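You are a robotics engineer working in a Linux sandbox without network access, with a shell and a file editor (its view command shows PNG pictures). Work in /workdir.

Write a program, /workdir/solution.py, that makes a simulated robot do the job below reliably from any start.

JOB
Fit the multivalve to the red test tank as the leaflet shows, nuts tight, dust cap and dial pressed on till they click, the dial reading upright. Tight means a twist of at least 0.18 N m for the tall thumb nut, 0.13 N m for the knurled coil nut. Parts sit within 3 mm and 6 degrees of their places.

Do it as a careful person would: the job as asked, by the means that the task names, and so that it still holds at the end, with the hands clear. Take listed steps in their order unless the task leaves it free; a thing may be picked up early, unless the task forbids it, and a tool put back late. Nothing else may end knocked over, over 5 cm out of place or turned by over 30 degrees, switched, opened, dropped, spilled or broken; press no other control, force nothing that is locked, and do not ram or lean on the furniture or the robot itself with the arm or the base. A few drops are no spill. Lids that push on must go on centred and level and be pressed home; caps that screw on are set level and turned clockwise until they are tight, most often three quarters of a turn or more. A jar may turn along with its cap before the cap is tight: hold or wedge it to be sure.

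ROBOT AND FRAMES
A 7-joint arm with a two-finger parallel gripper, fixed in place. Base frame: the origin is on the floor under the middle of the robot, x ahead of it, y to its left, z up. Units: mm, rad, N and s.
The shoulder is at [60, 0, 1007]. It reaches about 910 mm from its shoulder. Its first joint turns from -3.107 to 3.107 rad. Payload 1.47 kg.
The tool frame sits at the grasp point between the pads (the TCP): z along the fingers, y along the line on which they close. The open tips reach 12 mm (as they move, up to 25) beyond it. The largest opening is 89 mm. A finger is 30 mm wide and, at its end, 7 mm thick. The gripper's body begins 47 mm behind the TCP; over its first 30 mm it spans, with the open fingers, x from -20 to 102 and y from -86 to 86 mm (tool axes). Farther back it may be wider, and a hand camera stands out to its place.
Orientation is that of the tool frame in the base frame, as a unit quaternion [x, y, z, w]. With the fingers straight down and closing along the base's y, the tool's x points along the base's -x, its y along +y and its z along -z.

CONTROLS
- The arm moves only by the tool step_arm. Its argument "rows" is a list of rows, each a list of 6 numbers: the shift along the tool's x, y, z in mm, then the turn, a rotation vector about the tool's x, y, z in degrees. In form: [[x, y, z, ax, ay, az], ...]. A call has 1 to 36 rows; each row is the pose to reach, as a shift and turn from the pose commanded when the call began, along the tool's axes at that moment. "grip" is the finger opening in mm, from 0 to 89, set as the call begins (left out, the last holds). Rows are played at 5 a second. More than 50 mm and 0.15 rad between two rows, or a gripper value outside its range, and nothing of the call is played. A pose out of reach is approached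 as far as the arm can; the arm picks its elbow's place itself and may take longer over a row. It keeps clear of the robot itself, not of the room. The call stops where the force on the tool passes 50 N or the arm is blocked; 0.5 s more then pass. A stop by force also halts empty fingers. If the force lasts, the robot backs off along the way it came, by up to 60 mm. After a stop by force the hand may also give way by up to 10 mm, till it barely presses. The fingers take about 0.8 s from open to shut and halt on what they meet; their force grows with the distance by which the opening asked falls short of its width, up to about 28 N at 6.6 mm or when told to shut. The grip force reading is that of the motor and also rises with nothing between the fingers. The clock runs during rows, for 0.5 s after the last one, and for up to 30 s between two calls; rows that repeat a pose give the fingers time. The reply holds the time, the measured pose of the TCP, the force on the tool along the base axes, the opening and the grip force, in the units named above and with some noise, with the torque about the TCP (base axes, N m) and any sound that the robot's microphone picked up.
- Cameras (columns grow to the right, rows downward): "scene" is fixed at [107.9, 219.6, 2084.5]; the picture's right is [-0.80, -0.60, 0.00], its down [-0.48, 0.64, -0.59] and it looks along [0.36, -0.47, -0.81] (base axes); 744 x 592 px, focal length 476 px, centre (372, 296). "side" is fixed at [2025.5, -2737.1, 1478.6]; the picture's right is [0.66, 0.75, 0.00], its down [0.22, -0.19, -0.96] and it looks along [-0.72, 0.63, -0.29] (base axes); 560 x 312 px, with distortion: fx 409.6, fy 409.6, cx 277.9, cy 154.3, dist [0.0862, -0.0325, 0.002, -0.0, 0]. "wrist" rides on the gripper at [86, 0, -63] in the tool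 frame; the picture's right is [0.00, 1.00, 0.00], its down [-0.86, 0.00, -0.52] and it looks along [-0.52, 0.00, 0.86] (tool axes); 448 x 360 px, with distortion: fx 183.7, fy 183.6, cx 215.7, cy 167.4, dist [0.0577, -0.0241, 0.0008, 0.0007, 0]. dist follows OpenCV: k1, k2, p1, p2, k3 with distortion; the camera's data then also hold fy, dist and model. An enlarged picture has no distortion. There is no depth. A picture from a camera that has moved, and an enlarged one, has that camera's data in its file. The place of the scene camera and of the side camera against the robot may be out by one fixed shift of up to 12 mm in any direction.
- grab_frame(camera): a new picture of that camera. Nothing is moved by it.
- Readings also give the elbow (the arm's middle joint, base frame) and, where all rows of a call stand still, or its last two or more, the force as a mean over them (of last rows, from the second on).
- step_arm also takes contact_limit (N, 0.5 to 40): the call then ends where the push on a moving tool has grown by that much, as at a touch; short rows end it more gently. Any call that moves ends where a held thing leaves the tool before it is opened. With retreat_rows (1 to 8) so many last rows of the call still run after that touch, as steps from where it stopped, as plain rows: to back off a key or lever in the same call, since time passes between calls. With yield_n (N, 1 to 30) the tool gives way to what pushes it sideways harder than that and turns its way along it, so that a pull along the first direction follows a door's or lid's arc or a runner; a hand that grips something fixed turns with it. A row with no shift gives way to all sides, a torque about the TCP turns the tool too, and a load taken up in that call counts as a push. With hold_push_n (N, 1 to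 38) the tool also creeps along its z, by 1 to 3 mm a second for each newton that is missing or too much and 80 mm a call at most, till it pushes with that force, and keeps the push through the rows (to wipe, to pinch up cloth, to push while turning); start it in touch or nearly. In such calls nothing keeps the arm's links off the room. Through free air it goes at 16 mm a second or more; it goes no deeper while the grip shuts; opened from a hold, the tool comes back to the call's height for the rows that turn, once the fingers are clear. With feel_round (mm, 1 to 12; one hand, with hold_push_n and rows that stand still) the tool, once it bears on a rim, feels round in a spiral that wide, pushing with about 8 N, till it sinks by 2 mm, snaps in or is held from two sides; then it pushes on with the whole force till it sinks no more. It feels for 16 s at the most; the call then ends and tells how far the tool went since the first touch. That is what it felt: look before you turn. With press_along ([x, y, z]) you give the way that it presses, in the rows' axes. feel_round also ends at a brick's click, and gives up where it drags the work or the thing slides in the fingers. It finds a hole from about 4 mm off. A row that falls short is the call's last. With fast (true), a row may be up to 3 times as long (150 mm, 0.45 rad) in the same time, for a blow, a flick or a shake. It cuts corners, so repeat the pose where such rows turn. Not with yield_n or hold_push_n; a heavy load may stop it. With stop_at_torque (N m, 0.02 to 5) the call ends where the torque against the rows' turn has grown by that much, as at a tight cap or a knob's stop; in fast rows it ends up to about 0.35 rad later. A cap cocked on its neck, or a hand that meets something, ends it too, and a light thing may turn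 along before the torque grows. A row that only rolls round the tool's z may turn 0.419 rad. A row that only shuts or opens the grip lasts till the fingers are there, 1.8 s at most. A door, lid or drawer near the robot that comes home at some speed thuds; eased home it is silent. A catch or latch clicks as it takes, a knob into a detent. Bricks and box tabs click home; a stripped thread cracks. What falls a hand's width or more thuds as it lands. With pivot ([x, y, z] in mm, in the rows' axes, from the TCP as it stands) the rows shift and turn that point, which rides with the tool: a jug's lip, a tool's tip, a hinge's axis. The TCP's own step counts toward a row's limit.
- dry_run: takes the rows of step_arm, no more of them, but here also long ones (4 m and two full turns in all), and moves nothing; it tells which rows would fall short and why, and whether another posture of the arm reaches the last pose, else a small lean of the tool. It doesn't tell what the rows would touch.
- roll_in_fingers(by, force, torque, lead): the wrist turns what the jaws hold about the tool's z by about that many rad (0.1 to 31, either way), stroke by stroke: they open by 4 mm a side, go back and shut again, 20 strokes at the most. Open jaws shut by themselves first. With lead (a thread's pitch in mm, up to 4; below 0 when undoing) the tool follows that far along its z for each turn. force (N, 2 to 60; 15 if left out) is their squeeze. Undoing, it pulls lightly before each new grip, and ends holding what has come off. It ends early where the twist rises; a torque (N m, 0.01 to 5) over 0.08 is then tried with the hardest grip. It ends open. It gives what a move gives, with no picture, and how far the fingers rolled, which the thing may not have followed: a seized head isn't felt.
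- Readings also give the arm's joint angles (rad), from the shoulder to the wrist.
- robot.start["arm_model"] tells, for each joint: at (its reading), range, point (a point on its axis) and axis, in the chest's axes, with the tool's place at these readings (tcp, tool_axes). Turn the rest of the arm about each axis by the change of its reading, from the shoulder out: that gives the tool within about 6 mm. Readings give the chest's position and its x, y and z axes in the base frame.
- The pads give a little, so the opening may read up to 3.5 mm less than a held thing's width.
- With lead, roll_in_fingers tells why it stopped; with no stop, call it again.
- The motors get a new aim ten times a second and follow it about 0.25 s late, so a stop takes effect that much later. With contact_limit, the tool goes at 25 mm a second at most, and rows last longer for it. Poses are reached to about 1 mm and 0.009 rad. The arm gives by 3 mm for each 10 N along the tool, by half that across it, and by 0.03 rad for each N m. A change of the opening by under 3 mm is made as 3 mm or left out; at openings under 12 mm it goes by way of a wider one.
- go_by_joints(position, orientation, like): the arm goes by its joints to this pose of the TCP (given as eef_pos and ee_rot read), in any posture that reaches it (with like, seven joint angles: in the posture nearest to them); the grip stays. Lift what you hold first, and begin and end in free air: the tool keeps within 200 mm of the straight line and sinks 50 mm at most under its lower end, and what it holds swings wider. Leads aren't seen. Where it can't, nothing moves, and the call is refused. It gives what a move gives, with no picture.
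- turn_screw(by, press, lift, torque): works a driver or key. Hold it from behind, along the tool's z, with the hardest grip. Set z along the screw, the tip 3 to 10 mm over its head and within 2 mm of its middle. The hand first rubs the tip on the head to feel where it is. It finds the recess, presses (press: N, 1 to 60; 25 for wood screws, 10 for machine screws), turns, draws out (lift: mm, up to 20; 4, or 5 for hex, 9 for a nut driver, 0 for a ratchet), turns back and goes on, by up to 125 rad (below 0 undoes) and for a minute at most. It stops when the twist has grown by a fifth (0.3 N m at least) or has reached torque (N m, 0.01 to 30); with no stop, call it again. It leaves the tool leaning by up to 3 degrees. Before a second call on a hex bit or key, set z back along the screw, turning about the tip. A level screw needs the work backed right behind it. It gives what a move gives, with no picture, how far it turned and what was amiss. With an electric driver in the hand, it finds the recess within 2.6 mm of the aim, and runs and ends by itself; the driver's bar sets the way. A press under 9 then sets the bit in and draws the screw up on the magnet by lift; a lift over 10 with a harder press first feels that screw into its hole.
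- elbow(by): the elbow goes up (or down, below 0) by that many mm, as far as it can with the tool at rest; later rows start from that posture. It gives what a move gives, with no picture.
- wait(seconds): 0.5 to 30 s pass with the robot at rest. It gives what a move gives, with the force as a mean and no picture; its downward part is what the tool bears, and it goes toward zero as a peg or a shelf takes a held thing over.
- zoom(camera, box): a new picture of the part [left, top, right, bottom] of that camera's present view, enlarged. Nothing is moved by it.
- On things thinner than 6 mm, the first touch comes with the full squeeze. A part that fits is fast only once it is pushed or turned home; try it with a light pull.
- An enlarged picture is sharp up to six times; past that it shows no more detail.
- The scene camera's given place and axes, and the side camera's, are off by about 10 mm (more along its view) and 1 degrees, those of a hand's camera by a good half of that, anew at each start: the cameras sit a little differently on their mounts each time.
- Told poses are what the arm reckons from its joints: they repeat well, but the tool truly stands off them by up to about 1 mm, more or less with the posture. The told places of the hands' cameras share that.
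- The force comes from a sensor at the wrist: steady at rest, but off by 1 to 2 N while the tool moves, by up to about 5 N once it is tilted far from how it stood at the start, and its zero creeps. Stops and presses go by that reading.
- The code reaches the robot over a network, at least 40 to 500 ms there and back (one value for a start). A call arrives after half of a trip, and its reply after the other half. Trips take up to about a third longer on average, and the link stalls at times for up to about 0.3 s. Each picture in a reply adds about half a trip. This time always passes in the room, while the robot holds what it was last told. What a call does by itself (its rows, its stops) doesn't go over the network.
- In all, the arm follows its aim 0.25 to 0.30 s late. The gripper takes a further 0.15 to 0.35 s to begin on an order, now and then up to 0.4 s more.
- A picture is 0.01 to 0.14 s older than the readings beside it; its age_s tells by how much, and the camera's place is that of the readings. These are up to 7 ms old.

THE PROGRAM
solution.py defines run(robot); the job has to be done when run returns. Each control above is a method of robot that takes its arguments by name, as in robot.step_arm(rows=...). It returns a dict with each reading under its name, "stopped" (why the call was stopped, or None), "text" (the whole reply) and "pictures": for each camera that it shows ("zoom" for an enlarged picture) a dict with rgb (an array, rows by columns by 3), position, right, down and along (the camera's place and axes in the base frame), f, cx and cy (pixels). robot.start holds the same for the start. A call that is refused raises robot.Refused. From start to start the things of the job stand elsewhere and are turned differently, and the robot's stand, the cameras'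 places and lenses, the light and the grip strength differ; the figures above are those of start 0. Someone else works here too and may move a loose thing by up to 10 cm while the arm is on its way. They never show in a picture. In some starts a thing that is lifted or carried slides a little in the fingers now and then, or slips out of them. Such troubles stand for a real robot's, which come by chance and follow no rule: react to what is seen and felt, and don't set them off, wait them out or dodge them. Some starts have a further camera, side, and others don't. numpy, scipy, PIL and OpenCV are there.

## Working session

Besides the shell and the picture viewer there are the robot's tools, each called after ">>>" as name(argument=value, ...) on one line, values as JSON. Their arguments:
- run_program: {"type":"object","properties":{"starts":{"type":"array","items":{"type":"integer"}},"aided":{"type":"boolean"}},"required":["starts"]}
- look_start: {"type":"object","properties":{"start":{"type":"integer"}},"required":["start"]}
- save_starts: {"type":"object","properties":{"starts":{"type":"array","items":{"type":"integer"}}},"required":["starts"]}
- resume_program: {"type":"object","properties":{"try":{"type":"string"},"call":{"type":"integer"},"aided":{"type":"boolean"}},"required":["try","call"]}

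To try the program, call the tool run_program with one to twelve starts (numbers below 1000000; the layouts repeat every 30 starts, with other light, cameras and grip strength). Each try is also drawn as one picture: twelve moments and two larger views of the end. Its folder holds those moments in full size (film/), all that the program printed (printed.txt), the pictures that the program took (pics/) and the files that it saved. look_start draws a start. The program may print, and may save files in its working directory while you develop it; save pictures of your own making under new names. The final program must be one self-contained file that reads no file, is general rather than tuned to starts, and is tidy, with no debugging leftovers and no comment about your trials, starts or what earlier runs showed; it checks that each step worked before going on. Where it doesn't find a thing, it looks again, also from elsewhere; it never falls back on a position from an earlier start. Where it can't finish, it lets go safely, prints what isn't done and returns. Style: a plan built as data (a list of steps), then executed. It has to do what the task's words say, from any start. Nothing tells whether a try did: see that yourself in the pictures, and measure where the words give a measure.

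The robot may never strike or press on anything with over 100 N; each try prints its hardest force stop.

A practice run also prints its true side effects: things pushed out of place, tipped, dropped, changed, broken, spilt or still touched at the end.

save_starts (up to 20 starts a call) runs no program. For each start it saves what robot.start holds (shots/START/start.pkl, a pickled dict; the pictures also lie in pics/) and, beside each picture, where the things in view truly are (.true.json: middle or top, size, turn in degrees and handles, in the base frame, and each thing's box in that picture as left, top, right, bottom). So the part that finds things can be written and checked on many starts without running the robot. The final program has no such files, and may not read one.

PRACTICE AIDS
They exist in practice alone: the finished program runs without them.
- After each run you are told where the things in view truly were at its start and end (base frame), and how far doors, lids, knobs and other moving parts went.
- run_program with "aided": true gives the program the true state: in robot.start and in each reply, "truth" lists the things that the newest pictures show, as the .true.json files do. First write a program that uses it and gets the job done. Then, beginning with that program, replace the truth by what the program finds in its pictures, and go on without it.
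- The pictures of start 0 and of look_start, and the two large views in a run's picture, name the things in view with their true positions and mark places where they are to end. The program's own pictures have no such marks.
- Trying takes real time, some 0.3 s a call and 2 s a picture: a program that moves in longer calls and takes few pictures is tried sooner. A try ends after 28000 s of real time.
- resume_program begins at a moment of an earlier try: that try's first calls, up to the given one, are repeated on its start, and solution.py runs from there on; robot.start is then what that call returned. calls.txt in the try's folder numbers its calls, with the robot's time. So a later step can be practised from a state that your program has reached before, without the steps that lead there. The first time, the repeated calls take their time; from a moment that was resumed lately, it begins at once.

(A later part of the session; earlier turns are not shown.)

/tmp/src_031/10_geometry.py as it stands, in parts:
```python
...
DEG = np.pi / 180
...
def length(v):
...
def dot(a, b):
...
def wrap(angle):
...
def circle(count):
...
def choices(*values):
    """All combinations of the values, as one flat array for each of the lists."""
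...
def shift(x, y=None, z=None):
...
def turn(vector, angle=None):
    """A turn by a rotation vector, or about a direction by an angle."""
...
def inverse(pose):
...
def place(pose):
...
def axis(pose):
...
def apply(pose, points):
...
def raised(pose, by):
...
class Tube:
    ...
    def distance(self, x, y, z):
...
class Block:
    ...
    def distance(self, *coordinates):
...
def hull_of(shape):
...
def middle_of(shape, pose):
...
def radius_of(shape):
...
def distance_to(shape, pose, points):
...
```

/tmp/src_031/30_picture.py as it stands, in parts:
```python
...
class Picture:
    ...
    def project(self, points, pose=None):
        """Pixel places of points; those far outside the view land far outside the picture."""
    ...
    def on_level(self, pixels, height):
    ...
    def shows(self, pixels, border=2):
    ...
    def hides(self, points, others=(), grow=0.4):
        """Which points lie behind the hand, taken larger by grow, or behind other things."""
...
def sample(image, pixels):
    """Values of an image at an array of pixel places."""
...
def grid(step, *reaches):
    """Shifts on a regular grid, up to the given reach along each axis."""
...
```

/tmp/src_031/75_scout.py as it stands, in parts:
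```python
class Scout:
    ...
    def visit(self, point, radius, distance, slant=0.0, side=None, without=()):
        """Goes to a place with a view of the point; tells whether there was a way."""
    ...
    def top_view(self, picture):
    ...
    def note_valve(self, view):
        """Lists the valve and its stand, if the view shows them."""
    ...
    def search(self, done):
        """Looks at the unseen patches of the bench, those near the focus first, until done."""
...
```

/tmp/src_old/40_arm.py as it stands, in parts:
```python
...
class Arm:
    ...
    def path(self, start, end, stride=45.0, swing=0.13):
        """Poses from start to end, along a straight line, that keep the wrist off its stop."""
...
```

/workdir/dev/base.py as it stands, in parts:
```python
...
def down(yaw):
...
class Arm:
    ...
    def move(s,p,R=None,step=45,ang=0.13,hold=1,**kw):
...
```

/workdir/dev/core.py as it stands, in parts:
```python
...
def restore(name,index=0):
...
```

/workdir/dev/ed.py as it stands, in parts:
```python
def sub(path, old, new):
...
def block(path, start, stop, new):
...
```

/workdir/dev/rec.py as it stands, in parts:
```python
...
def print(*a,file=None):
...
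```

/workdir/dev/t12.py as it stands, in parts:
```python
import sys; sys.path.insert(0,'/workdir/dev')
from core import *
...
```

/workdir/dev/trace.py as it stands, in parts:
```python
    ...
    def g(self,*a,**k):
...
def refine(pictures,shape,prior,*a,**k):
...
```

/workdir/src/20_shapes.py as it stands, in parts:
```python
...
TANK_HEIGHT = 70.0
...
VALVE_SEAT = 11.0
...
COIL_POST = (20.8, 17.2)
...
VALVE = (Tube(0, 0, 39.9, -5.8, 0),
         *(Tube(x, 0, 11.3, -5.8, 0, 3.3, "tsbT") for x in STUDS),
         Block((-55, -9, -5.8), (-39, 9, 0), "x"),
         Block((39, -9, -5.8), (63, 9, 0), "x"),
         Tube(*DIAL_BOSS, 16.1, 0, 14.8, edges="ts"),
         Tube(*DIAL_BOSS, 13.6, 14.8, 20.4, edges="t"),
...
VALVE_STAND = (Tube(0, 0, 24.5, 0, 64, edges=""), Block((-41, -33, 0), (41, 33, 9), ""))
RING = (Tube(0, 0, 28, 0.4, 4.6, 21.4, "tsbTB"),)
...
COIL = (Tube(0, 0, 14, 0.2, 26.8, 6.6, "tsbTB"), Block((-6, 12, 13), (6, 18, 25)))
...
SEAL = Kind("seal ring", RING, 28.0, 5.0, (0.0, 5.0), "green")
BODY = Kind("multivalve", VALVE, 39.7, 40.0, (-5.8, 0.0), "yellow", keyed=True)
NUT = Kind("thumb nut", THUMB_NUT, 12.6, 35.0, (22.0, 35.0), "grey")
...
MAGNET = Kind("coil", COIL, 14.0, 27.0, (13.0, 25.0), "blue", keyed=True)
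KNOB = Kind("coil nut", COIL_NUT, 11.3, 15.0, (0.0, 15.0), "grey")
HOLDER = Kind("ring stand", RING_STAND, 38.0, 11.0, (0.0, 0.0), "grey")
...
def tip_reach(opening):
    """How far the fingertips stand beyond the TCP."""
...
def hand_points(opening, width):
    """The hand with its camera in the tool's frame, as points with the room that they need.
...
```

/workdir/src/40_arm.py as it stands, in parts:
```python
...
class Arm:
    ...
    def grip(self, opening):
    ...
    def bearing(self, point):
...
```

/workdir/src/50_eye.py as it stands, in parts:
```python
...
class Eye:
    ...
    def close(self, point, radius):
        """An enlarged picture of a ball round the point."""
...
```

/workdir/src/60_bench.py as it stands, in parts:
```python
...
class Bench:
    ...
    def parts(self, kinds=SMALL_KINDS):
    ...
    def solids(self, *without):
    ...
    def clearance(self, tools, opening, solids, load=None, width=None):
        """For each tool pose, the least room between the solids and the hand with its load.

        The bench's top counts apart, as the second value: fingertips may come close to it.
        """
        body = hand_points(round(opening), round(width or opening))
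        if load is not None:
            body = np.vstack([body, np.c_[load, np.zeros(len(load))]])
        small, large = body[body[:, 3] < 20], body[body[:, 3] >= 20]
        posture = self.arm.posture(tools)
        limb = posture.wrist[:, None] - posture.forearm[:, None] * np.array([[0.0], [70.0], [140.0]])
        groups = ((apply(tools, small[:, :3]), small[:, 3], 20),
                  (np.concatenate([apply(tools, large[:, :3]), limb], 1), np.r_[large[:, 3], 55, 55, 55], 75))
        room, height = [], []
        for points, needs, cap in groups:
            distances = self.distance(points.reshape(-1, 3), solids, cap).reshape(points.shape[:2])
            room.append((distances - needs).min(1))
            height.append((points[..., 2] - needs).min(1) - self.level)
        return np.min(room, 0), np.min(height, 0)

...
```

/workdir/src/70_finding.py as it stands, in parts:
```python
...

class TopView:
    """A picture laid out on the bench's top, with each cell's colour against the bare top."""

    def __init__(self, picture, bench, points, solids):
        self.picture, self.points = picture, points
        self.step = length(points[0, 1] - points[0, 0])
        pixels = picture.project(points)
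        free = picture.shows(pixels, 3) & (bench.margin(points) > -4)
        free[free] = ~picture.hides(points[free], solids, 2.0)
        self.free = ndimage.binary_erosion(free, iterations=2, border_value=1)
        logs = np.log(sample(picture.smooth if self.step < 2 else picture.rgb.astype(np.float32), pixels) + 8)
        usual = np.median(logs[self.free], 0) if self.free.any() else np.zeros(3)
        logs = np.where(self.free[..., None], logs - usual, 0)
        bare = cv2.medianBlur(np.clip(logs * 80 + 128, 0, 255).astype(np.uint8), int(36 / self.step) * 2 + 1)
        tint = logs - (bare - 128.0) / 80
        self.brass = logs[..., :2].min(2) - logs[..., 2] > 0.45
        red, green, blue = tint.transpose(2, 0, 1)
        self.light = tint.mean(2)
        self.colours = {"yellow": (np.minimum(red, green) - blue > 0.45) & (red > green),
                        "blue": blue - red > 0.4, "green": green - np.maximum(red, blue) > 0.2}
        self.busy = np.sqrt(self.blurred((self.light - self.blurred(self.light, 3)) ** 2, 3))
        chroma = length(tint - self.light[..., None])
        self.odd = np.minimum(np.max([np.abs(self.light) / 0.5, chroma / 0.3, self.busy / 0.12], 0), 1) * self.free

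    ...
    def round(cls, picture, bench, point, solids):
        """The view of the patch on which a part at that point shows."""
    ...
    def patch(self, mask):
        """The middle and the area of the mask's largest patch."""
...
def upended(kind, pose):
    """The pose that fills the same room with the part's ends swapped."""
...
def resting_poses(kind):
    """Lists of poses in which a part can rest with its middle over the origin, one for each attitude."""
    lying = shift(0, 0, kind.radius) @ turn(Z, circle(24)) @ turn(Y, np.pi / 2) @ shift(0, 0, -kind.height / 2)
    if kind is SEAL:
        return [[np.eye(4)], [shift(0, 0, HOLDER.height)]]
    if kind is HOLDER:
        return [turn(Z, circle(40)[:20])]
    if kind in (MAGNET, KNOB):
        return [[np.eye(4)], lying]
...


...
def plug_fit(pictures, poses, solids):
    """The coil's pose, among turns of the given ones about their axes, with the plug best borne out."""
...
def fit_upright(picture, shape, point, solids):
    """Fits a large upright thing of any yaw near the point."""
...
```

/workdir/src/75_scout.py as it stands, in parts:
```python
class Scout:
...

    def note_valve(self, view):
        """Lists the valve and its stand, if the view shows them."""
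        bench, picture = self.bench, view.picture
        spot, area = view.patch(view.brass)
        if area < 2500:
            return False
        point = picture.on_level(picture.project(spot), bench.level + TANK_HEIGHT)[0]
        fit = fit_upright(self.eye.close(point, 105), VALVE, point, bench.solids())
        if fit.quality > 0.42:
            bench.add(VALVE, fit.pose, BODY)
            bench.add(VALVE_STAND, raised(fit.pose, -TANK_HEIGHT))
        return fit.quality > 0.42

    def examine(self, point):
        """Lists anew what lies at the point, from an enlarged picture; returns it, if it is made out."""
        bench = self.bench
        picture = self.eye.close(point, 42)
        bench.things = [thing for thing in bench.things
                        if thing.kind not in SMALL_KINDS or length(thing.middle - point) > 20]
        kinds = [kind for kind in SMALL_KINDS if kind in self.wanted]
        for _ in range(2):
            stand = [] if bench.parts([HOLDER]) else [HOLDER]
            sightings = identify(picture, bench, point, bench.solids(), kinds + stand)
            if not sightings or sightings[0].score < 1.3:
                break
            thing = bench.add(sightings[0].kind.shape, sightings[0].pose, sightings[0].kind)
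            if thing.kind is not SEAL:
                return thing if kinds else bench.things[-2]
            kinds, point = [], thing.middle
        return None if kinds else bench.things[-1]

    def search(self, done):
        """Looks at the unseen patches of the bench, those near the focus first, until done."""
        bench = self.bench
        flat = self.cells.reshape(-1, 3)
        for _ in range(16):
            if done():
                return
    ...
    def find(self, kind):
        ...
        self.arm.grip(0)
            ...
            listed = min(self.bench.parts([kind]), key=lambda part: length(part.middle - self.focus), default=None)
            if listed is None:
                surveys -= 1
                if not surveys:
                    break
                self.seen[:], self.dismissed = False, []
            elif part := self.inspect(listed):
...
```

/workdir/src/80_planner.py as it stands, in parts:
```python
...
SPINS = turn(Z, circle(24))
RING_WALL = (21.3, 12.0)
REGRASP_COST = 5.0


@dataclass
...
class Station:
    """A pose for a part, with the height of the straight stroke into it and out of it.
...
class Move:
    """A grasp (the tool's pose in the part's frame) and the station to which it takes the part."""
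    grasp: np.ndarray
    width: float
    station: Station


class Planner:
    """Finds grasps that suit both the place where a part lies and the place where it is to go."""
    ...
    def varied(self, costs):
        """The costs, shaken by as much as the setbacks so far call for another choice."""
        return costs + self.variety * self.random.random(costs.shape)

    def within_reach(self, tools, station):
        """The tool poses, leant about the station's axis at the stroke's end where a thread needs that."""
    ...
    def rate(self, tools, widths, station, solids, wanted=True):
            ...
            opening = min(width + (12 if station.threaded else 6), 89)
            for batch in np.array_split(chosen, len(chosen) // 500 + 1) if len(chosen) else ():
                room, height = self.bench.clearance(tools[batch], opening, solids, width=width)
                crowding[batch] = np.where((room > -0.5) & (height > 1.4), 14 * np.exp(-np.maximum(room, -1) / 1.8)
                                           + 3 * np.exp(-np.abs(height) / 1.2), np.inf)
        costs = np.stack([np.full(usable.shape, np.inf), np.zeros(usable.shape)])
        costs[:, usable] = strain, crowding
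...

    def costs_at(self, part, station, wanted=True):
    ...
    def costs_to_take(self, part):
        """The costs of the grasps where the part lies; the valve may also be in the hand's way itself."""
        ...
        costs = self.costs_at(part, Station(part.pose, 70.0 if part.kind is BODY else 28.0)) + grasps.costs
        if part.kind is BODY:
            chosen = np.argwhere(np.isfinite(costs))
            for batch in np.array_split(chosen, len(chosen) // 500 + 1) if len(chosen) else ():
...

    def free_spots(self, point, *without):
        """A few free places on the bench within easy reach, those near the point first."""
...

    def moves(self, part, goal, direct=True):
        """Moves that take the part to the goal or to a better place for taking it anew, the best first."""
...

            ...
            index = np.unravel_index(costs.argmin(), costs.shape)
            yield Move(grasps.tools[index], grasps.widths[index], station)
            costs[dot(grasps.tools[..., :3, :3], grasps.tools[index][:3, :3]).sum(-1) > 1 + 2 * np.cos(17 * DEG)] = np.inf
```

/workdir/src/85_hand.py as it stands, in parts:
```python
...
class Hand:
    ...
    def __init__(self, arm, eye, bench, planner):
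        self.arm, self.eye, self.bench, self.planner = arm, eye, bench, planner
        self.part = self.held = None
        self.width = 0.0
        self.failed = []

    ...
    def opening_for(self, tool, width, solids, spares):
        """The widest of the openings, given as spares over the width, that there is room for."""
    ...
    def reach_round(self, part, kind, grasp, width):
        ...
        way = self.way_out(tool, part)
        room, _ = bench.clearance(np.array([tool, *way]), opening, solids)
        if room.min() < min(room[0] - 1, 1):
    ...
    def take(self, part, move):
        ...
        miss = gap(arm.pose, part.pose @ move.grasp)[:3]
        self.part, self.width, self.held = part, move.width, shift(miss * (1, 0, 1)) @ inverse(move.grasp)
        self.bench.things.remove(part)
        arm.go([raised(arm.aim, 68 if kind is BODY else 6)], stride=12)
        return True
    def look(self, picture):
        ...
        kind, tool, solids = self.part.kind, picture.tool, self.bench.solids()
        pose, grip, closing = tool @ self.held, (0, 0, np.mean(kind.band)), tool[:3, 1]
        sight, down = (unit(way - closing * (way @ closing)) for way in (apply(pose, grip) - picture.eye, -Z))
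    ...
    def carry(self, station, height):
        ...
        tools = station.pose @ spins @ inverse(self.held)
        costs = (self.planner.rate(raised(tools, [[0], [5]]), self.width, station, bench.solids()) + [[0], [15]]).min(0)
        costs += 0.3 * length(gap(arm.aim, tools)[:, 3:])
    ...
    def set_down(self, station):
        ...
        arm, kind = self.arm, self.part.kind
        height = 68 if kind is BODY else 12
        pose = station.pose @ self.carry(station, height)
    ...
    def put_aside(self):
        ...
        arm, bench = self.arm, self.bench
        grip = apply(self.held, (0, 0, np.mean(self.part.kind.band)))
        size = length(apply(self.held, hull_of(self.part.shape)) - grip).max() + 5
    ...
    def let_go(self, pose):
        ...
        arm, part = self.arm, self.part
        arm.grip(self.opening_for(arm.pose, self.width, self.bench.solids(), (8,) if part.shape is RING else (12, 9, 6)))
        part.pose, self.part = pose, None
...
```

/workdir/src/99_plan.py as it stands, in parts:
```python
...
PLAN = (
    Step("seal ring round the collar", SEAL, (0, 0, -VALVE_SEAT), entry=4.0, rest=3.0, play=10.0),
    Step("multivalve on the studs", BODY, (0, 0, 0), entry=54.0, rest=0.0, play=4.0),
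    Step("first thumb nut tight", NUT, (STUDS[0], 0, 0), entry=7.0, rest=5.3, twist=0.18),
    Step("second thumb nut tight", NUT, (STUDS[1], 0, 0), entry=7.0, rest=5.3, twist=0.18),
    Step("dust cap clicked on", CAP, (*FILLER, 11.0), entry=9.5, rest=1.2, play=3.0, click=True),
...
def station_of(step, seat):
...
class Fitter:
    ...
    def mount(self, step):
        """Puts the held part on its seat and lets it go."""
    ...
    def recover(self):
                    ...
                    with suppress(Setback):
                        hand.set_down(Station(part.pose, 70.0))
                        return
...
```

View /tmp/a.png

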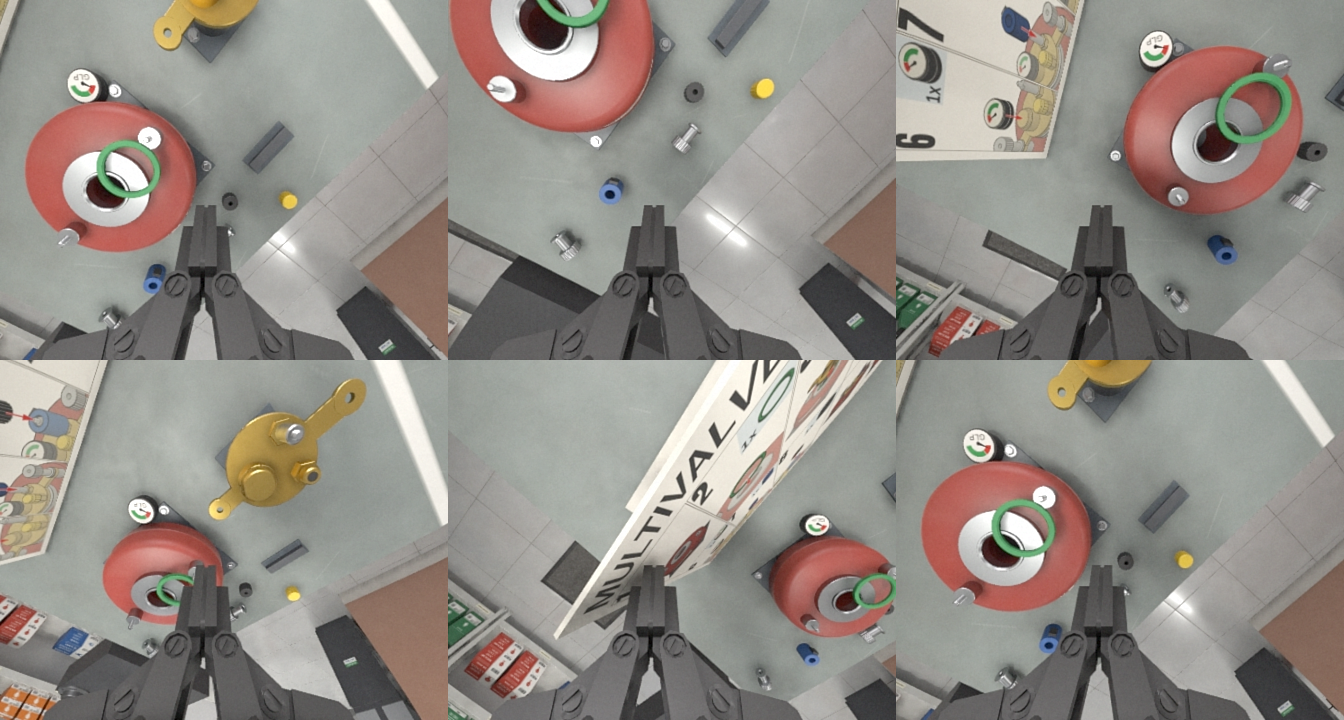

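```bash
cd /workdir && sed -n 1,257p src/10_geometry.py | grep -v '^$' | cut -c1-150; cat dev/core.py
```

```text
"""Fits the multivalve to the red test tank in the order of the leaflet.
The wrist camera is calibrated on the tank, and every part is located by fitting the
edges of its shape to enlarged pictures. Lengths are in mm, poses are 4 x 4 matrices.
"""
from contextlib import suppress
from dataclasses import dataclass
from functools import lru_cache, reduce
from itertools import islice
import cv2
import numpy as np
from scipy import ndimage
from scipy.spatial.transform import Rotation
X, Y, Z = np.eye(3)
DEG = np.pi / 180
# ---------------------------------------------------------------- poses
# Most of these helpers also take stacks of vectors and poses.
def length(v):
    return np.linalg.norm(v, axis=-1)
def unit(v):
    return v / (length(v)[..., None] + 1e-12)
def dot(a, b):
    return (a * b).sum(-1)
def wrap(angle):
    return (angle + np.pi) % (2 * np.pi) - np.pi
def heading(v):
    return np.arctan2(v[..., 1], v[..., 0])
def between(a, b):
    return np.arccos(np.clip(dot(unit(a), unit(b)), -1, 1))
def circle(count):
    return np.arange(count) * 2 * np.pi / count
def choices(*values):
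    """All combinations of the values, as one flat array for each of the lists."""
    return [column.ravel() for column in np.meshgrid(*values, indexing="ij")]
def shift(x, y=None, z=None):
    vector = np.asarray(x, float) if y is None else np.stack(np.broadcast_arrays(x, y, z), -1)
    pose = np.zeros(vector.shape[:-1] + (4, 4)) + np.eye(4)
    pose[..., :3, 3] = vector
    return pose
def turn(vector, angle=None):
    """A turn by a rotation vector, or about a direction by an angle."""
    vector = np.asarray(vector if angle is None else vector * np.asarray(angle)[..., None], float)
    pose = shift(np.zeros_like(vector))
    pose[..., :3, :3] = Rotation.from_rotvec(vector.reshape(-1, 3)).as_matrix().reshape(vector.shape + (3,))
    return pose
def turn_of(pose):
    return Rotation.from_matrix(pose[..., :3, :3]).as_rotvec()
def turn_between(a, b):
    """The rotation vector of the shortest turn from direction a to direction b."""
    return unit(np.cross(a, b)) * between(a, b)[..., None]
def inverse(pose):
    return np.linalg.inv(pose)
def place(pose):
    return pose[..., :3, 3]
def axis(pose):
    return pose[..., :3, 2]
def yaw_of(pose):
    return heading(pose[..., :3, 0])
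def apply(pose, points):
    points = np.asarray(points, float)
    offset = place(pose)[..., None, :] if pose.ndim > 2 and points.ndim > 1 else place(pose)
    return points @ np.swapaxes(pose[..., :3, :3], -1, -2) + offset
def put_at(pose, point):
    return shift(point - place(pose)) @ pose
def raised(pose, by):
    return shift(0, 0, by) @ pose
def swung(pose, vector, pivot):
    """The pose after a turn about a point, both given in the base frame."""
    return shift(pivot) @ turn(vector) @ shift(-pivot) @ pose
def nudged(pose, change):
    """The pose after a shift and a turn, both given along its own axes."""
    return pose @ put_at(turn(change[3:6]), change[:3])
def gap(start, end):
    """The shift and the turn from one pose to another, along the axes of the first."""
    step = inverse(start) @ end
    return np.concatenate([place(step), turn_of(step)], -1)
def pointing_down(yaw):
    """A tool pose with the fingers straight down and the camera towards yaw."""
    return turn(Z, yaw) @ turn(X, np.pi)
# ---------------------------------------------------------------- solids
@dataclass(frozen=True)
class Tube:
    """An upright cylinder. edges: t top rim, b bottom rim, s sides, T and B the bore's rims."""
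    x: float
    y: float
    radius: float
    low: float
    high: float
    bore: float = 0.0
    edges: str = "tsb"
    def distance(self, x, y, z):
        rho = np.sqrt((x - self.x) ** 2 + (y - self.y) ** 2)
        across = np.maximum(rho - self.radius, self.bore - rho) if self.bore else rho - self.radius
        return beyond(across, np.maximum(self.low - z, z - self.high))
    def blocks(self, eye, rays, grow):
        ox, oy = eye[0] - self.x, eye[1] - self.y
        a = rays[:, 0] ** 2 + rays[:, 1] ** 2 + 1e-9
        middle = -(ox * rays[:, 0] + oy * rays[:, 1]) / a
        def half_chord(radius):
            return np.sqrt(np.maximum(middle ** 2 - (ox * ox + oy * oy - radius ** 2) / a, 0))
        ends = (np.array([[self.low - grow], [self.high + grow]]) - eye[2]) / (rays[:, 2] + 1e-9)
        half = half_chord(self.radius + grow)
        enter = np.maximum(np.maximum(ends.min(0), middle - half), 0)
        leave = np.minimum(np.minimum(ends.max(0), middle + half), 1)
        hit = enter < leave
        if self.bore:
            half = half_chord(self.bore - grow)
            hit &= (enter < middle - half) | (leave > middle + half)
        return hit
    def outline(self, eye, spacing):
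        pieces = []
        for code, radius, z in (("t", self.radius, self.high), ("b", self.radius, self.low),
                                ("T", self.bore, self.high), ("B", self.bore, self.low)):
            if code in self.edges:
                count = int(np.clip(2 * np.pi * radius / spacing, 12, 120))
                angles = circle(count)
                cos, sin = np.cos(angles), np.sin(angles)
                pieces.append(np.c_[self.x + radius * cos, self.y + radius * sin,
                                    np.full(count, z), -sin, cos, np.zeros(count)])
        away = np.hypot(eye[0] - self.x, eye[1] - self.y)
        if "s" in self.edges and away > 1.3 * self.radius:
            for side in (-1, 1):
                angle = np.arctan2(eye[1] - self.y, eye[0] - self.x) + side * np.arccos(self.radius / away)
                x, y = self.x + self.radius * np.cos(angle), self.y + self.radius * np.sin(angle)
                pieces.append(segment((x, y, self.low), (x, y, self.high), spacing))
        return pieces
    def hull(self):
        angles, heights = choices(circle(24), (self.low, self.high))
        return np.c_[self.x + self.radius * np.cos(angles), self.y + self.radius * np.sin(angles), heights]
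@dataclass(frozen=True)
class Block:
    """A box between two corners. edges names the axes along which its edges show."""
    low: tuple
    high: tuple
    edges: str = "xyz"
    def distance(self, *coordinates):
        return beyond(*(np.maximum(low - at, at - high) for at, low, high in zip(coordinates, self.low, self.high)))
    def blocks(self, eye, rays, grow):
        a = (np.array(self.low) - grow - eye) / (rays + 1e-9)
        b = (np.array(self.high) + grow - eye) / (rays + 1e-9)
        return np.maximum(np.minimum(a, b).max(1), 0) < np.minimum(np.maximum(a, b).min(1), 1)
    def outline(self, eye, spacing):
        corners = self.hull()
        return [segment(corners[i], corners[i | bit], spacing)
                for name, bit in zip("xyz", (4, 2, 1)) if name in self.edges
                for i in range(8) if not i & bit]
    def hull(self):
        return np.array(choices(*zip(self.low, self.high)), float).T
def beyond(*gaps):
    """The distance to a solid from the gaps along its axes; it is negative inside."""
    return np.sqrt(sum(np.maximum(gap, 0) ** 2 for gap in gaps)) + np.minimum(reduce(np.maximum, gaps), 0)
def segment(a, b, spacing):
    """Points along a line, each followed by the line's direction."""
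    a, b = np.asarray(a, float), np.asarray(b, float)
    count = int(np.clip(length(b - a) / spacing, 1, 60))
    steps = (np.arange(count)[:, None] + 0.5) / count
    return np.c_[a + (b - a) * steps, np.tile(unit(b - a), (count, 1))]
@lru_cache(maxsize=256)
def hull_of(shape):
    return np.vstack([solid.hull() for solid in shape])
def middle_of(shape, pose):
    hull = hull_of(shape)
    return apply(pose, (hull.min(0) + hull.max(0)) / 2)
def radius_of(shape):
    return length(hull_of(shape) - middle_of(shape, np.eye(4))).max()
def distance_to(shape, pose, points):
    local = np.ascontiguousarray(np.moveaxis(apply(inverse(pose), points), -1, 0), np.float32)
    return reduce(np.minimum, (solid.distance(*local) for solid in shape))
def hidden_by(shape, pose, eye, points, grow):
    """Which points are hidden from the eye by the shape, taken larger by grow."""
    back = inverse(pose)
    eye = apply(back, eye)
    rays = apply(back, points) - eye
    hidden = np.zeros(len(rays), bool)
    for solid in shape:
        hidden |= solid.blocks(eye, rays, grow)
    return hidden
import glob,os
_src=''.join(open(f).read() for f in sorted(glob.glob('/workdir/src/*.py')))
exec(compile(_src,'core_src','exec'))
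import pickle
from PIL import Image, ImageDraw
def tool_of(d):
    T=np.eye(4); T[:3,3]=d['tool'][0]; T[:3,:3]=d['tool'][1]; return T
def overlay(pic,items,others=(),zoom=1,spacing=1.5):
    im=cv2.resize(pic.rgb,None,fx=zoom,fy=zoom,interpolation=cv2.INTER_CUBIC).copy()
    for shape,pose in items:
        _,px,_=visible_edges(pic,shape,pose,others,spacing)
        for u,v in px: cv2.circle(im,(int(round((u+.5)*zoom-.5)),int(round((v+.5)*zoom-.5))),0 if zoom<2 else 1,(255,0,255),-1)
    return im
def sheet(ims,out,cols=4):
    h=max(i.shape[0] for i in ims); w=max(i.shape[1] for i in ims)
    W=np.zeros((h*((len(ims)+cols-1)//cols),w*cols,3),np.uint8)
    for k,i in enumerate(ims): W[(k//cols)*h:(k//cols)*h+i.shape[0],(k%cols)*w:(k%cols)*w+i.shape[1]]=i
    Image.fromarray(W).save(out)
np.set_printoptions(precision=2,suppress=True,linewidth=160)
class R: pass
def load(run):
    log=pickle.load(open(run+'/log.pkl','rb')); r=R(); r.start=log[0][2]; arm=Arm(r); eye=Eye(r,arm); pics=[]
    for k,(name,kw,rep) in enumerate(log):
        if name in('zoom','grab_frame'):
            p=Picture(rep['pictures']['zoom' if name=='zoom' else kw['camera']],eye.mount,arm.pose,arm.opening); p.k=k; p.kind=name; p.truth=rep.get('truth'); pics.append(p)
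        elif name!='dry_run': arm._take(rep)
    return log,arm,eye,pics
import json
def things_of(i): return json.load(open(f'/workdir/shots/{i}/pics/000_scene.true.json'))['things']
def true_tank(i):
    t=[o for o in things_of(i) if o['name']=='multivalve'][0]
    return shift(t['centre'][0],t['centre'][1],810)@turn(Z*t['yaw']*DEG)@shift(-213.5,-40,0)
NAME2SHAPE={'valve coil':COIL,'tall thumb nut':THUMB_NUT,'dust cap':DUST_CAP,'level dial':DIAL,'knurled coil nut':COIL_NUT}
def datasets():
    for run in sorted(glob.glob('/workdir/runs/02[67]_*')):
        m=pickle.load(open(run+'/meta.pkl','rb'))
        if len(m['looks'])<10: continue
        log,arm,eye,pics=load(run); eye.mount[:]=m['mount']
        yield run.split('start')[1],m,arm,eye,{p.k:p for p in pics}
def true_pose(o,level):
    if o['tilt']>45: return shift(*o['centre'][:2],level+12.6)@turn(Z,o['yaw']*DEG+np.pi)@turn(Y,np.pi/2)@shift(0,0,-17.5)
    return shift(*o['centre'][:2],level)@turn(Z,o['yaw']*DEG)@shift(0,-2*(o['name']=='valve coil'),0)
NAME2KIND={'valve coil':MAGNET,'tall thumb nut':NUT,'dust cap':CAP,'level dial':GAUGE,'knurled coil nut':KNOB,'seal ring':SEAL,'multivalve':BODY}
def bench_of(m,arm):
    tank=m['tank']; bench=Bench(arm,tank)
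    bench.add(VALVE, tank @ shift(210, 40, 0)); bench.add(VALVE_STAND, tank @ shift(210, 40, -70)); bench.add(RING_STAND, tank @ shift(145, -120, -70)); bench.add(LEAFLET,m['leaflet'])
    return bench
def restore(name,index=0):
    run=glob.glob('/workdir/runs/'+name+'*')[0]
    log,arm,eye,pics=load(run); st=pickle.load(open(run+'/state%d.pkl'%index,'rb')); eye.mount[:]=st['mount']
    bench=Bench(arm,st['tank']); kinds={k.name:k for k in SMALL_KINDS+(BODY,HOLDER)}
    bench.things=[Thing(globals()[n],p,kinds.get(k)) for n,p,k in st['things']]; arm.aim=st['aim']
    return log,arm,eye,{p.k:p for p in pics},bench
```

```bash
cd /workdir && cat > /tmp/e.py <<'E'
import sys; sys.path.insert(0,'/workdir/dev')
from ed import *
P='src/80_planner.py'
block(P,'@dataclass\nclass Grasps:','@dataclass\nclass Station','''@dataclass
class Grasps:
    """Ways to take a part, by sort (rows) and by spin about its axis (columns).

    tools holds the tool's poses and pivots the middles of what it grips, both in the part's frame;
    final marks the grasps that can mount the part.
    """
    tools: np.ndarray
    pivots: np.ndarray
    widths: np.ndarray
    costs: np.ndarray
    final: np.ndarray


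def grasp_family(frames, widths, costs, final, tilt, along, depth):
    """Grasps that close along the frames' y, with the frames' origin at along and depth on the pads."""
    size = (len(tilt), len(SPINS))
    widths, costs, final = (np.broadcast_to(values, size) for values in (widths, costs, final[:, None]))
    tips = np.array([tip_reach(width) for width in widths[0]])
    tools = frames @ turn(Y, tilt)[:, None] @ shift(-along[:, None], 0, depth[:, None] - tips)
    return tools, np.broadcast_to(place(frames), size + (3,)), widths, costs, final


def band_grasps(frames, widths, span, costs=0.0, square=False):
    """Grasps across a band of that span round the frames' z; with square, only square ones can mount."""
    tilt, along, depth = choices(wrap(circle(48)), (-13, -10, -5, 0, 5, 10, 13), (4.5, 6, 8, 10, 13, 17, 22.5))
    band = np.linspace(-0.5, 0.5, 21) * span
    across, back = along[:, None] + np.outer(np.sin(tilt), band), depth[:, None] + np.outer(np.cos(tilt), band)
    covered = ((np.abs(across) < 13.5) & (back > 2.3) & (back < 36)).mean(1) * span
    share = np.minimum(covered / min(span, 11.0), 1)
    tilt, along, depth, share = (values[share > 0.45] for values in (tilt, along, depth, share))
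    costs = costs + (3 * (1 - share) + 30 * np.maximum(0.7 - share, 0) + (along / 16) ** 2)[:, None]
    final = (np.abs(tilt) + np.abs(along) < 0.01) if square else np.abs(tilt) < 60 * DEG
    return grasp_family(frames, widths, costs, final, tilt, along, depth)


@lru_cache(maxsize=None)
def grasps_of(kind):
    """The ring is taken by its wall, the valve by its flange or else by its post, others also by their ends."""
    level = SPINS @ turn(X, np.pi)
    if kind is SEAL:
        zero = np.zeros(1)
        frames = raised(level, 1.7) @ shift(0, RING_WALL[0], 0)
        return Grasps(*grasp_family(frames, RING_WALL[1], 0.0, zero == 0, zero, zero, zero))

    frames, widths, costs = raised(level, np.mean(kind.band)), 2 * kind.radius, 0.0
    if kind is MAGNET:
        sides = apply(inverse(frames), hull_of(COIL))[..., 1]
        frames, widths = frames @ shift(0, (sides.max(1) + sides.min(1)) / 2, 0), np.ptp(sides, axis=1)
        costs = np.select([np.abs(SPINS[:, 0, 0]) > 0.99, np.abs(SPINS[:, 0, 0]) < 0.3], [0, 1], 7)
    across = band_grasps(frames, widths, np.ptp(kind.band), costs, square=kind in (NUT, KNOB))
    if kind is BODY:
        other = band_grasps(shift(*COIL_POST, 24) @ level, 12.0, 17.0, costs=25.0)
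    else:
        along, depth = choices((-8.0, -4.0, 0.0, 4.0, 8.0), (3.5, 7.0))
        frames = raised(SPINS, kind.height / 2) @ turn(X, np.pi / 2)
        other = grasp_family(frames, kind.height, 1 + (along[:, None] / 10) ** 2, depth < 0, 0 * along, along, depth)
    return Grasps(*map(np.concatenate, zip(across, other)))


''')
sub(P,'''    grasp: np.ndarray
    width: float
    station''','''    grasp: np.ndarray
    pivot: np.ndarray
    width: float
    station''')
sub(P,"Move(grasps.tools[index], grasps.widths[index], station)","Move(grasps.tools[index], grasps.pivots[index], grasps.widths[index], station)")
block(P,"        if part.kind is BODY:\n            chosen","        return costs\n\n    def free_spots",'''        for width in np.unique(grasps.widths) if part.kind is BODY else ():
            chosen = np.isfinite(costs) & (grasps.widths == width)
            room, _ = self.bench.clearance(part.pose @ grasps.tools[chosen], min(width + 16, 89), [(part.shape, part.pose)])
            costs[chosen] += np.where(room > 2.5, 0, np.inf)
''')
block(P,"            for batch in np.array_split(chosen, len(chosen) // 500 + 1) if len(chosen) else ():\n                room, height","        costs = np.stack(",'''            room, height = self.bench.clearance(tools[chosen], opening, solids, width=width)
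            crowding[chosen] = np.where((room > -0.5) & (height > 1.4), 14 * np.exp(-np.maximum(room, -1) / 1.8)
                                        + 3 * np.exp(-np.abs(height) / 1.2), np.inf)
''')
B='src/60_bench.py'
sub(B,'''        body = hand_points(round(opening), round(width or opening))
''','''        if len(tools) > 500:
            return np.hstack([self.clearance(half, opening, solids, load, width) for half in np.array_split(tools, 2)])
        body = hand_points(round(opening), round(width or opening))
''')
H='src/85_hand.py'
sub(H,'''        self.part = self.held = None
        self.width = 0.0
''','''        self.part = self.held = self.move = None
''')
sub(H,"self.part, self.width, self.held = part, move.width, shift(miss * (1, 0, 1)) @ inverse(move.grasp)","self.part, self.move, self.held = part, move, shift(miss * (1, 0, 1)) @ inverse(move.grasp)")
sub(H,"pose, grip, closing = tool @ self.held, (0, 0, np.mean(kind.band)), tool[:3, 1]","pose, grip, closing = tool @ self.held, self.move.pivot, tool[:3, 1]")
sub(H,"self.width, station, bench.solids())","self.move.width, station, bench.solids())")
sub(H,"grip = apply(self.held, (0, 0, np.mean(self.part.kind.band)))","grip = apply(self.held, self.move.pivot)")
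sub(H,"arm.grip(self.opening_for(arm.pose, self.width, self.bench.solids(), (8,) if part.shape is RING else (12, 9, 6)))","""spares = (8,) if part.shape is RING else (12, 9, 6)
        arm.grip(self.opening_for(arm.pose, self.move.width, self.bench.solids(), spares))""")
sub(H,"room, _ = bench.clearance(np.array([tool, *way]), opening, solids)","room, _ = bench.clearance(np.array([tool, *way]), opening, bench.solids() if kind is BODY else solids)")
E
python3 /tmp/e.py && cat > dev/t20.py <<'E'
import sys,time; sys.path.insert(0,'/workdir/dev')
from core import *
for name in sys.argv[1:]:
    log,arm,eye,pics,bench=restore(name,1); pl=Planner(arm,bench)
    valve=bench.parts([BODY])[0]; goal=station_of(PLAN[1],raised(bench.tank,VALVE_SEAT))
    t=time.time(); m=next(pl.moves(valve,goal)); print(name,'reach',length(place(bench.tank)[:2]-arm.shoulder[:2]).round(),'upright w',m.width,'t %.1f'%(time.time()-t))
    there=pl.costs_at(valve,goal); out=''
    for side in (-1,1):
        for yaw in circle(12):
            valve.pose=bench.tank@shift(125,110,-70+36.5)@turn(Z,yaw)@turn(X,side*59*DEG)
            here=pl.costs_to_take(valve); c=here+there; k=np.unravel_index(c.argmin(),c.shape)
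            out+=' %3s'%(('%.0f'%c.min()) if np.isfinite(c.min()) else '-' if np.isfinite(here.min()) else 'X')
        out+=' |'
    print(out)
E
python3 dev/t20.py 036_start0 036_start1 036_start12 036_start14 036_start3
```

```text
036_start0 reach 670.0 upright w 79.4 t 2.8
   X   X   X   X  27  28  33  35   -   -   -   X |  39  39   -   -   -   -   -   -   -  40  41  40 |
036_start1 reach 537.0 upright w 79.4 t 5.1
   X   -   -  28  24  14  30  28  15  23   -   - |  27  27  13  22   -   -   -  41  27  27  15  13 |
036_start12 reach 537.0 upright w 79.4 t 6.5
   X   -   -  28  24  14  30  28  15  23   -   - |  27  27  13  22   -   -   -  41  27  27  15  13 |
036_start14 reach 595.0 upright w 79.4 t 5.0
  25  13  30  28  16  29  30  13  12  12  13  22 |  31  12  12  12  12  42  25  13  30  28  27  28 |
036_start3 reach 600.0 upright w 79.4 t 3.7
   -   -  35  27  12  12  29  28  13  32   -   - |  28  31  13  32   -   -   -   -  31  28  12  12 |
```

```bash
cd /workdir && git status 2>/dev/null | head -3; sed -n '/^class Planner/,$p' src/80_planner.py | sed -n '18,62p'; grep -n "self.width\|self.move" src/*.py | cut -c1-140
```

```text
        pivots = apply(inverse(tools.reshape(-1, 4, 4)), place(station.pose)[None])[:, 0]
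        return raised(self.arm.leaning(high, pivots, FULL_STRETCH - 2), -station.stroke).reshape(tools.shape)

    def rate(self, tools, widths, station, solids, wanted=True):
        """Costs of tool poses (sorts by spins) at a station; infinite where a pose is not possible."""
        lean = between(axis(tools), -Z)
        usable = wanted & (lean < 58 * DEG)
        tools, lean = self.within_reach(tools[usable], station), lean[usable]
        widths = np.broadcast_to(widths, usable.shape)[usable].round()
        strain = (0.5 * (self.arm.posture(tools).strain + self.arm.posture(raised(tools, station.stroke)).strain)
                  + (lean / (40 * DEG)) ** 2 + (tools[:, 2, 1] / 0.25) ** 2)
        if station.threaded:
            extra = between(axis(tools), -Z) / DEG
            strain += np.where(extra < 5.1, (extra / 2) ** 2, np.inf)
        crowding = np.zeros(len(tools))
        for width in np.unique(widths):
            chosen = np.flatnonzero(np.isfinite(strain) & (widths == width))
            opening = min(width + (12 if station.threaded else 6), 89)
            room, height = self.bench.clearance(tools[chosen], opening, solids, width=width)
            crowding[chosen] = np.where((room > -0.5) & (height > 1.4), 14 * np.exp(-np.maximum(room, -1) / 1.8)
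                                        + 3 * np.exp(-np.abs(height) / 1.2), np.inf)
        costs = np.stack([np.full(usable.shape, np.inf), np.zeros(usable.shape)])
        costs[:, usable] = strain, crowding
        return costs[0] + (costs[1].max(-1, keepdims=True) if station.threaded else costs[1])

    def costs_at(self, part, station, wanted=True):
        grasps = grasps_of(part.kind)
        wanted = wanted & (grasps.final | (not station.final))
        return self.rate(station.pose @ grasps.tools, grasps.widths, station, self.bench.solids(part), wanted)

    def costs_to_take(self, part):
        """The costs of the grasps where the part lies; the valve may also be in the hand's way itself."""
        grasps = grasps_of(part.kind)
        costs = self.costs_at(part, Station(part.pose, 70.0 if part.kind is BODY else 28.0)) + grasps.costs
        for width in np.unique(grasps.widths) if part.kind is BODY else ():
            chosen = np.isfinite(costs) & (grasps.widths == width)
            room, _ = self.bench.clearance(part.pose @ grasps.tools[chosen], min(width + 16, 89), [(part.shape, part.pose)])
            costs[chosen] += np.where(room > 2.5, 0, np.inf)
        return costs

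    def free_spots(self, point, *without):
        """A few free places on the bench within easy reach, those near the point first."""
        bench = self.bench
        x, y = choices(*(np.arange(low + 55, high - 55, 12.0) for low, high in zip(*WORK_AREA)))
        spots = apply(bench.tank, np.c_[x, y, 0 * x - TANK_HEIGHT])[y < 130]
src/85_hand.py:8:        self.part = self.held = self.move = None
src/85_hand.py:79:        self.part, self.move, self.held = part, move, shift(miss * (1, 0, 1)) @ inverse(move.grasp)
src/85_hand.py:91:        pose, grip, closing = tool @ self.held, self.move.pivot, tool[:3, 1]
src/85_hand.py:126:        costs = (self.planner.rate(raised(tools, [[0], [5]]), self.move.width, station, bench.solids()) + [[0], [15]]).mi
src/85_hand.py:163:        grip = apply(self.held, self.move.pivot)
src/85_hand.py:179:        arm.grip(self.opening_for(arm.pose, self.move.width, self.bench.solids(), spares))
```

```bash
cd /workdir && cat > /tmp/e.py <<'E'
import sys; sys.path.insert(0,'/workdir/dev')
from ed import *
P='src/80_planner.py'
sub(P,'''    return Grasps(*map(np.concatenate, zip(across, other)))
''','''    grasps = Grasps(*map(np.concatenate, zip(across, other)))
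    for tools, width, costs in zip(grasps.tools, grasps.widths[:, 0], grasps.costs) if kind is BODY else ():
        hand = hand_points(*[min(round(width) + 16, 89)] * 2)
        costs[(distance_to(VALVE, np.eye(4), apply(tools, hand[:, :3])) - hand[:, 3]).min(1) < 2.5] = np.inf
    return grasps
''')
sub(P,"wanted = wanted & (grasps.final | (not station.final))","wanted = wanted & np.isfinite(grasps.costs) & (grasps.final | (not station.final))")
block(P,"    def costs_to_take","    def free_spots",'''    def costs_to_take(self, part):
        """The costs of the grasps where the part lies."""
        station = Station(part.pose, VALVE_STROKE if part.kind is BODY else Station.stroke)
        return self.costs_at(part, station) + grasps_of(part.kind).costs

''')
sub(P,"REGRASP_COST = 5.0\n","REGRASP_COST = 5.0\nVALVE_STROKE = 68.0\n")
block(P,"    def moves(self","\n\n\n" if False else None,'''    def ways_by_bench(self, part, here, there, to_beat):
        """Costs and stations for setting a small part down, upright or on its side, to take it anew."""
        kind, grasps, options = part.kind, grasps_of(part.kind), []

        def add(station, onward):
            costs = self.costs_at(part, station, np.isfinite(here).any(1, keepdims=True)).min(1, keepdims=True)
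            options.append((here + costs + REGRASP_COST + onward, station))

        def best():
            return min([to_beat] + [costs.min() for costs, _ in options])

        from_upright = (there + grasps.costs).min() + 1
        least = here.min() + from_upright + 2 * REGRASP_COST
        for spot in self.free_spots(part.middle, part):
            if best() < least + (4 if options else -4):
                break
            upright = Station(shift(spot))
            add(upright, from_upright)
            if kind is SEAL or best() < least + 7:
                continue
            slanted = np.abs(np.abs(axis(grasps.tools)[..., 2]) - 0.7) < 0.15
            standing = self.costs_at(part, upright, slanted).min(1, keepdims=True) + grasps.costs
            lying = [Station(shift(spot) @ pose) for pose in resting_poses(kind)[-1][::2]]
            onward = [(self.costs_at(part, station, np.isfinite(standing)) + standing).min() for station in lying]
            for k in np.argsort(onward)[:3]:
                add(lying[k], onward[k] + REGRASP_COST + from_upright)
        return options

    def ways_to_turn(self, valve, here, there, to_beat):
        """Costs and stations for laying a toppled valve down another way round."""
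        bench, onward, options = self.bench, there + grasps_of(BODY).costs, []
        own = np.r_[place(valve.pose)[:2], bench.level]
        for spot in (own, *self.free_spots(own, valve)) if to_beat > 60 else ():
            for pose in shift(spot) @ np.concatenate(resting_poses(BODY))[::3]:
                station = Station(pose, VALVE_STROKE)
                if bench.distance(apply(pose, hull_of(VALVE)), bench.solids(valve), 20).min() > 8:
                    later = (self.costs_at(valve, station, np.isfinite(onward)) + onward).min()
                    options.append((here + self.costs_at(valve, station, np.isfinite(here + later)) + later, station))
        return options

    def moves(self, part, goal, direct=True):
        """Moves that take the part to the goal or to a better place for taking it anew, the best first."""
        kind, grasps = part.kind, grasps_of(part.kind)
        here, there = self.varied(self.costs_to_take(part)), self.costs_at(part, goal)
        at_once = here + (there if kind.keyed else there.min(1, keepdims=True)) + (0 if direct else np.inf)
        detours = self.ways_to_turn if kind is BODY else self.ways_by_bench
        options = [(at_once, goal), *detours(part, here, there, at_once.min())]
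        while True:
            costs, station = min(options, key=lambda option: option[0].min())
            index = np.unravel_index(costs.argmin(), costs.shape)
            if not np.isfinite(costs[index]):
                return
            yield Move(grasps.tools[index], grasps.pivots[index], grasps.widths[index], station)
            alike = dot(grasps.tools[..., :3, :3], grasps.tools[index][:3, :3]).sum(-1) > 1 + 2 * np.cos(17 * DEG)
            costs[alike] = np.inf


''')
H='src/85_hand.py'
sub(H,"68 if kind is BODY else 6)","VALVE_STROKE if kind is BODY else 6)")
sub(H,"height = 68 if kind is BODY else 12","height = VALVE_STROKE if kind is BODY else 12")
sub('src/99_plan.py',"Station(part.pose, 70.0)","Station(part.pose, VALVE_STROKE)")
F='src/70_finding.py'
sub(F,'''    if kind is HOLDER:
        return [turn(Z, circle(40)[:20])]
''','''    if kind is BODY:
        return [shift(0, 0, 36.5) @ turn(Z, circle(36)) @ turn(X, side * 59 * DEG) for side in (-1, 1)]
    if kind is HOLDER:
        return [turn(Z, circle(40)[:20])]
''')
sub(F,'''class TopView:
''','''def colour_masks(tint):
    """Where each colour is, given the logarithms of the colours against that of the bench."""
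    red, green, blue = np.moveaxis(tint, -1, 0)
    return {"yellow": (np.minimum(red, green) - blue > 0.45) & (red > green), "blue": blue - red > 0.4,
            "green": green - np.maximum(red, blue) > 0.2, "grey": np.ptp(tint, axis=-1) < 0.35}


class TopView:
''')
sub(F,"        usual = np.median(logs[self.free], 0) if self.free.any() else np.zeros(3)\n        logs = np.where(self.free[..., None], logs - usual, 0)","        self.usual = np.median(logs[self.free], 0) if self.free.any() else np.zeros(3)\n        logs = np.where(self.free[..., None], logs - self.usual, 0)")
block(F,"        red, green, blue = tint.transpose","        self.busy",'''        self.light, self.colours = tint.mean(2), colour_masks(tint)
''')
sub(F,'''@dataclass
class Sighting:''','''def places_of_colour(views, kind, points, solids):
    """Those places among the points where the views agree on the kind's colour, the clearest first."""
    votes, size = np.ones(len(points)), radius_of(kind.shape)
    for view in views:
        picture, pixels = view.picture, view.picture.project(points)
        mask = colour_masks(np.log(picture.smooth + 8) - view.usual)[kind.colour].astype(np.float32)
        shown = picture.shows(pixels) & ~picture.hides(points, solids)
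        votes *= np.where(shown, sample(cv2.GaussianBlur(mask, (0, 0), 1.5), pixels), 0.6)
    points = points[votes > 0.5]
    while len(points) > 10:
        counts = cKDTree(points).query_ball_point(points, 0.6 * size, return_length=True)
        point = points[counts.argmax()]
        for _ in range(4):
            point = points[length(points - point) < (2 if kind is SEAL else 1) * size].mean(0)
        yield point
        points = points[np.minimum(length(points - point), length(points - points[counts.argmax()])) > size]


def attitudes_of(kind):
    """Turns that cover all the ways in which a fallen part may lie, but for the valve upside down."""
    if kind is BODY:
        yaws, pitches, rolls = choices(circle(36), np.array([0, -20, 20]) * DEG, np.array([0, -30, 30, -59, 59]) * DEG)
        return turn(Z, yaws) @ turn(Y, pitches) @ turn(X, rolls)
    tilts = np.arange(0, {SEAL: 61, MAGNET: 91, KNOB: 91}.get(kind, 181), 15) * DEG
    return np.concatenate([turn(Z, circle(int(23 * np.sin(tilt)) + 1)) @ turn(Y, tilt) for tilt in tilts])


def fit_fallen(pictures, kind, point, solids):
    """Fits a part that lies round the point in any attitude."""
    shape = kind.shape[:1] if kind is MAGNET else kind.shape
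    middle, step = (np.zeros(3), 3.0) if kind is BODY else (middle_of(shape, np.eye(4)), 2.0)
    poses = shift(point) @ attitudes_of(kind) @ shift(-middle)
    tries = search(pictures, shape, poses, grid(step, *[4 * step] * 3), step, solids, keep=6)
    slack = (4, 4, 4, 0.2, 0.2, 0.2 * (kind is BODY))
    return max((refine(pictures, shape, pose, slack, solids, (2 * step, step, 1.5, 1, 0.7)) for _, pose in tries),
               key=lambda fit: fit.evidence)


@dataclass
class Sighting:''')
sub('src/10_geometry.py',"from scipy.spatial.transform","from scipy.spatial import cKDTree\nfrom scipy.spatial.transform")
S='src/75_scout.py'
block(S,"    def note_valve","    def examine",'''    def note_valve(self, view):
        """Lists the valve, if the view shows it. Where it stands upright at first, its stand is under it."""
        bench, picture = self.bench, view.picture
        spot, area = view.patch(view.brass)
        if area < 1500:
            return False
        point = picture.on_level(picture.project(spot), bench.level + TANK_HEIGHT)[0]
        fit = fit_upright(self.eye.close(point, 105), VALVE, point, bench.solids())
        if any(thing.shape is VALVE_STAND for thing in bench.things):
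            if fit.quality < 0.6:
                return bool(self.find_fallen(BODY, picture.on_level(picture.project(spot), bench.level + 40)[0]))
        elif fit.quality > 0.42:
            bench.add(VALVE_STAND, raised(fit.pose, -TANK_HEIGHT))
        return fit.quality > 0.42 and bench.add(VALVE, fit.pose, BODY)

    def find_fallen(self, kind, centre):
        """Looks from three sides for a part that lies anyhow round the centre; returns it, if it is there."""
        bench, solids, views = self.bench, self.bench.solids(), []
        for side in self.arm.bearing(centre) + circle(3) + np.pi:
            if self.visit(centre, 90, 220, 25 * DEG, side):
                views.append(self.top_view(self.eye.close(centre, 95)))
        if len(views) < 2:
            return None
        points = centre + grid(3.0, 96, 96, 42)
        room = bench.distance(points, solids, 99)
        points = points[(room > 1) & (room < 2 * radius_of(kind.shape)) & (length(points - centre) < 96)]
        pictures, fits = [view.picture for view in views], []
        for point in islice(places_of_colour(views, kind, points, solids), 1 if kind is BODY else 10):
            fits.append(fit_fallen(pictures, kind, point, solids))
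        self.last_fallen = (views, fits)
        fit = max(fits, key=lambda fit: fit.quality, default=None)
        if fit is None or fit.quality < 0.45:
            return None
        return bench.add(kind.shape, plug_fit(pictures, [fit.pose, upended(kind, fit.pose)], solids).pose
                         if kind is MAGNET else fit.pose, kind)

''')
sub(S,'''            if listed is None:
                surveys -= 1
''','''            if listed is None:
                if part := self.find_fallen(kind, place(self.bench.tank) + 15 * Z):
                    return part
                surveys -= 1
''')
E
python3 /tmp/e.py && cat > dev/t20.py <<'E'
import sys,time; sys.path.insert(0,'/workdir/dev')
from core import *
t=time.time(); g=grasps_of(BODY); print('grasps %.1f s'%(time.time()-t),g.costs.shape,np.isfinite(g.costs).sum())
for name in sys.argv[1:]:
    log,arm,eye,pics,bench=restore(name,1); pl=Planner(arm,bench)
    valve=bench.parts([BODY])[0]; goal=station_of(PLAN[1],raised(bench.tank,VALVE_SEAT))
    t=time.time(); m=next(pl.moves(valve,goal)); print(name,'upright w',m.width,'t %.1f'%(time.time()-t))
    out=''; t=time.time()
    for pose in np.concatenate(resting_poses(BODY))[::6]:
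        valve.pose=bench.tank@shift(125,110,-70)@pose
        m=next(pl.moves(valve,goal),None)
        out+=' %4s'%('X' if m is None else '%.0f%s'%(m.width,'' if m.station is goal else 't'))
    print(out,'t %.0f'%(time.time()-t))
E
timeout 550 python3 dev/t20.py 036_start0 036_start1
```

```text
grasps 8.3 s (4668, 24) 23148
036_start0 upright w 79.4 t 1.3
    X    X   12   12  12t  12t   12  12t  12t  12t  12t   12 t 38
036_start1 upright w 79.4 t 2.4
    X  12t   79   12   79  12t   12   79  12t  12t   12   79 t 56
```

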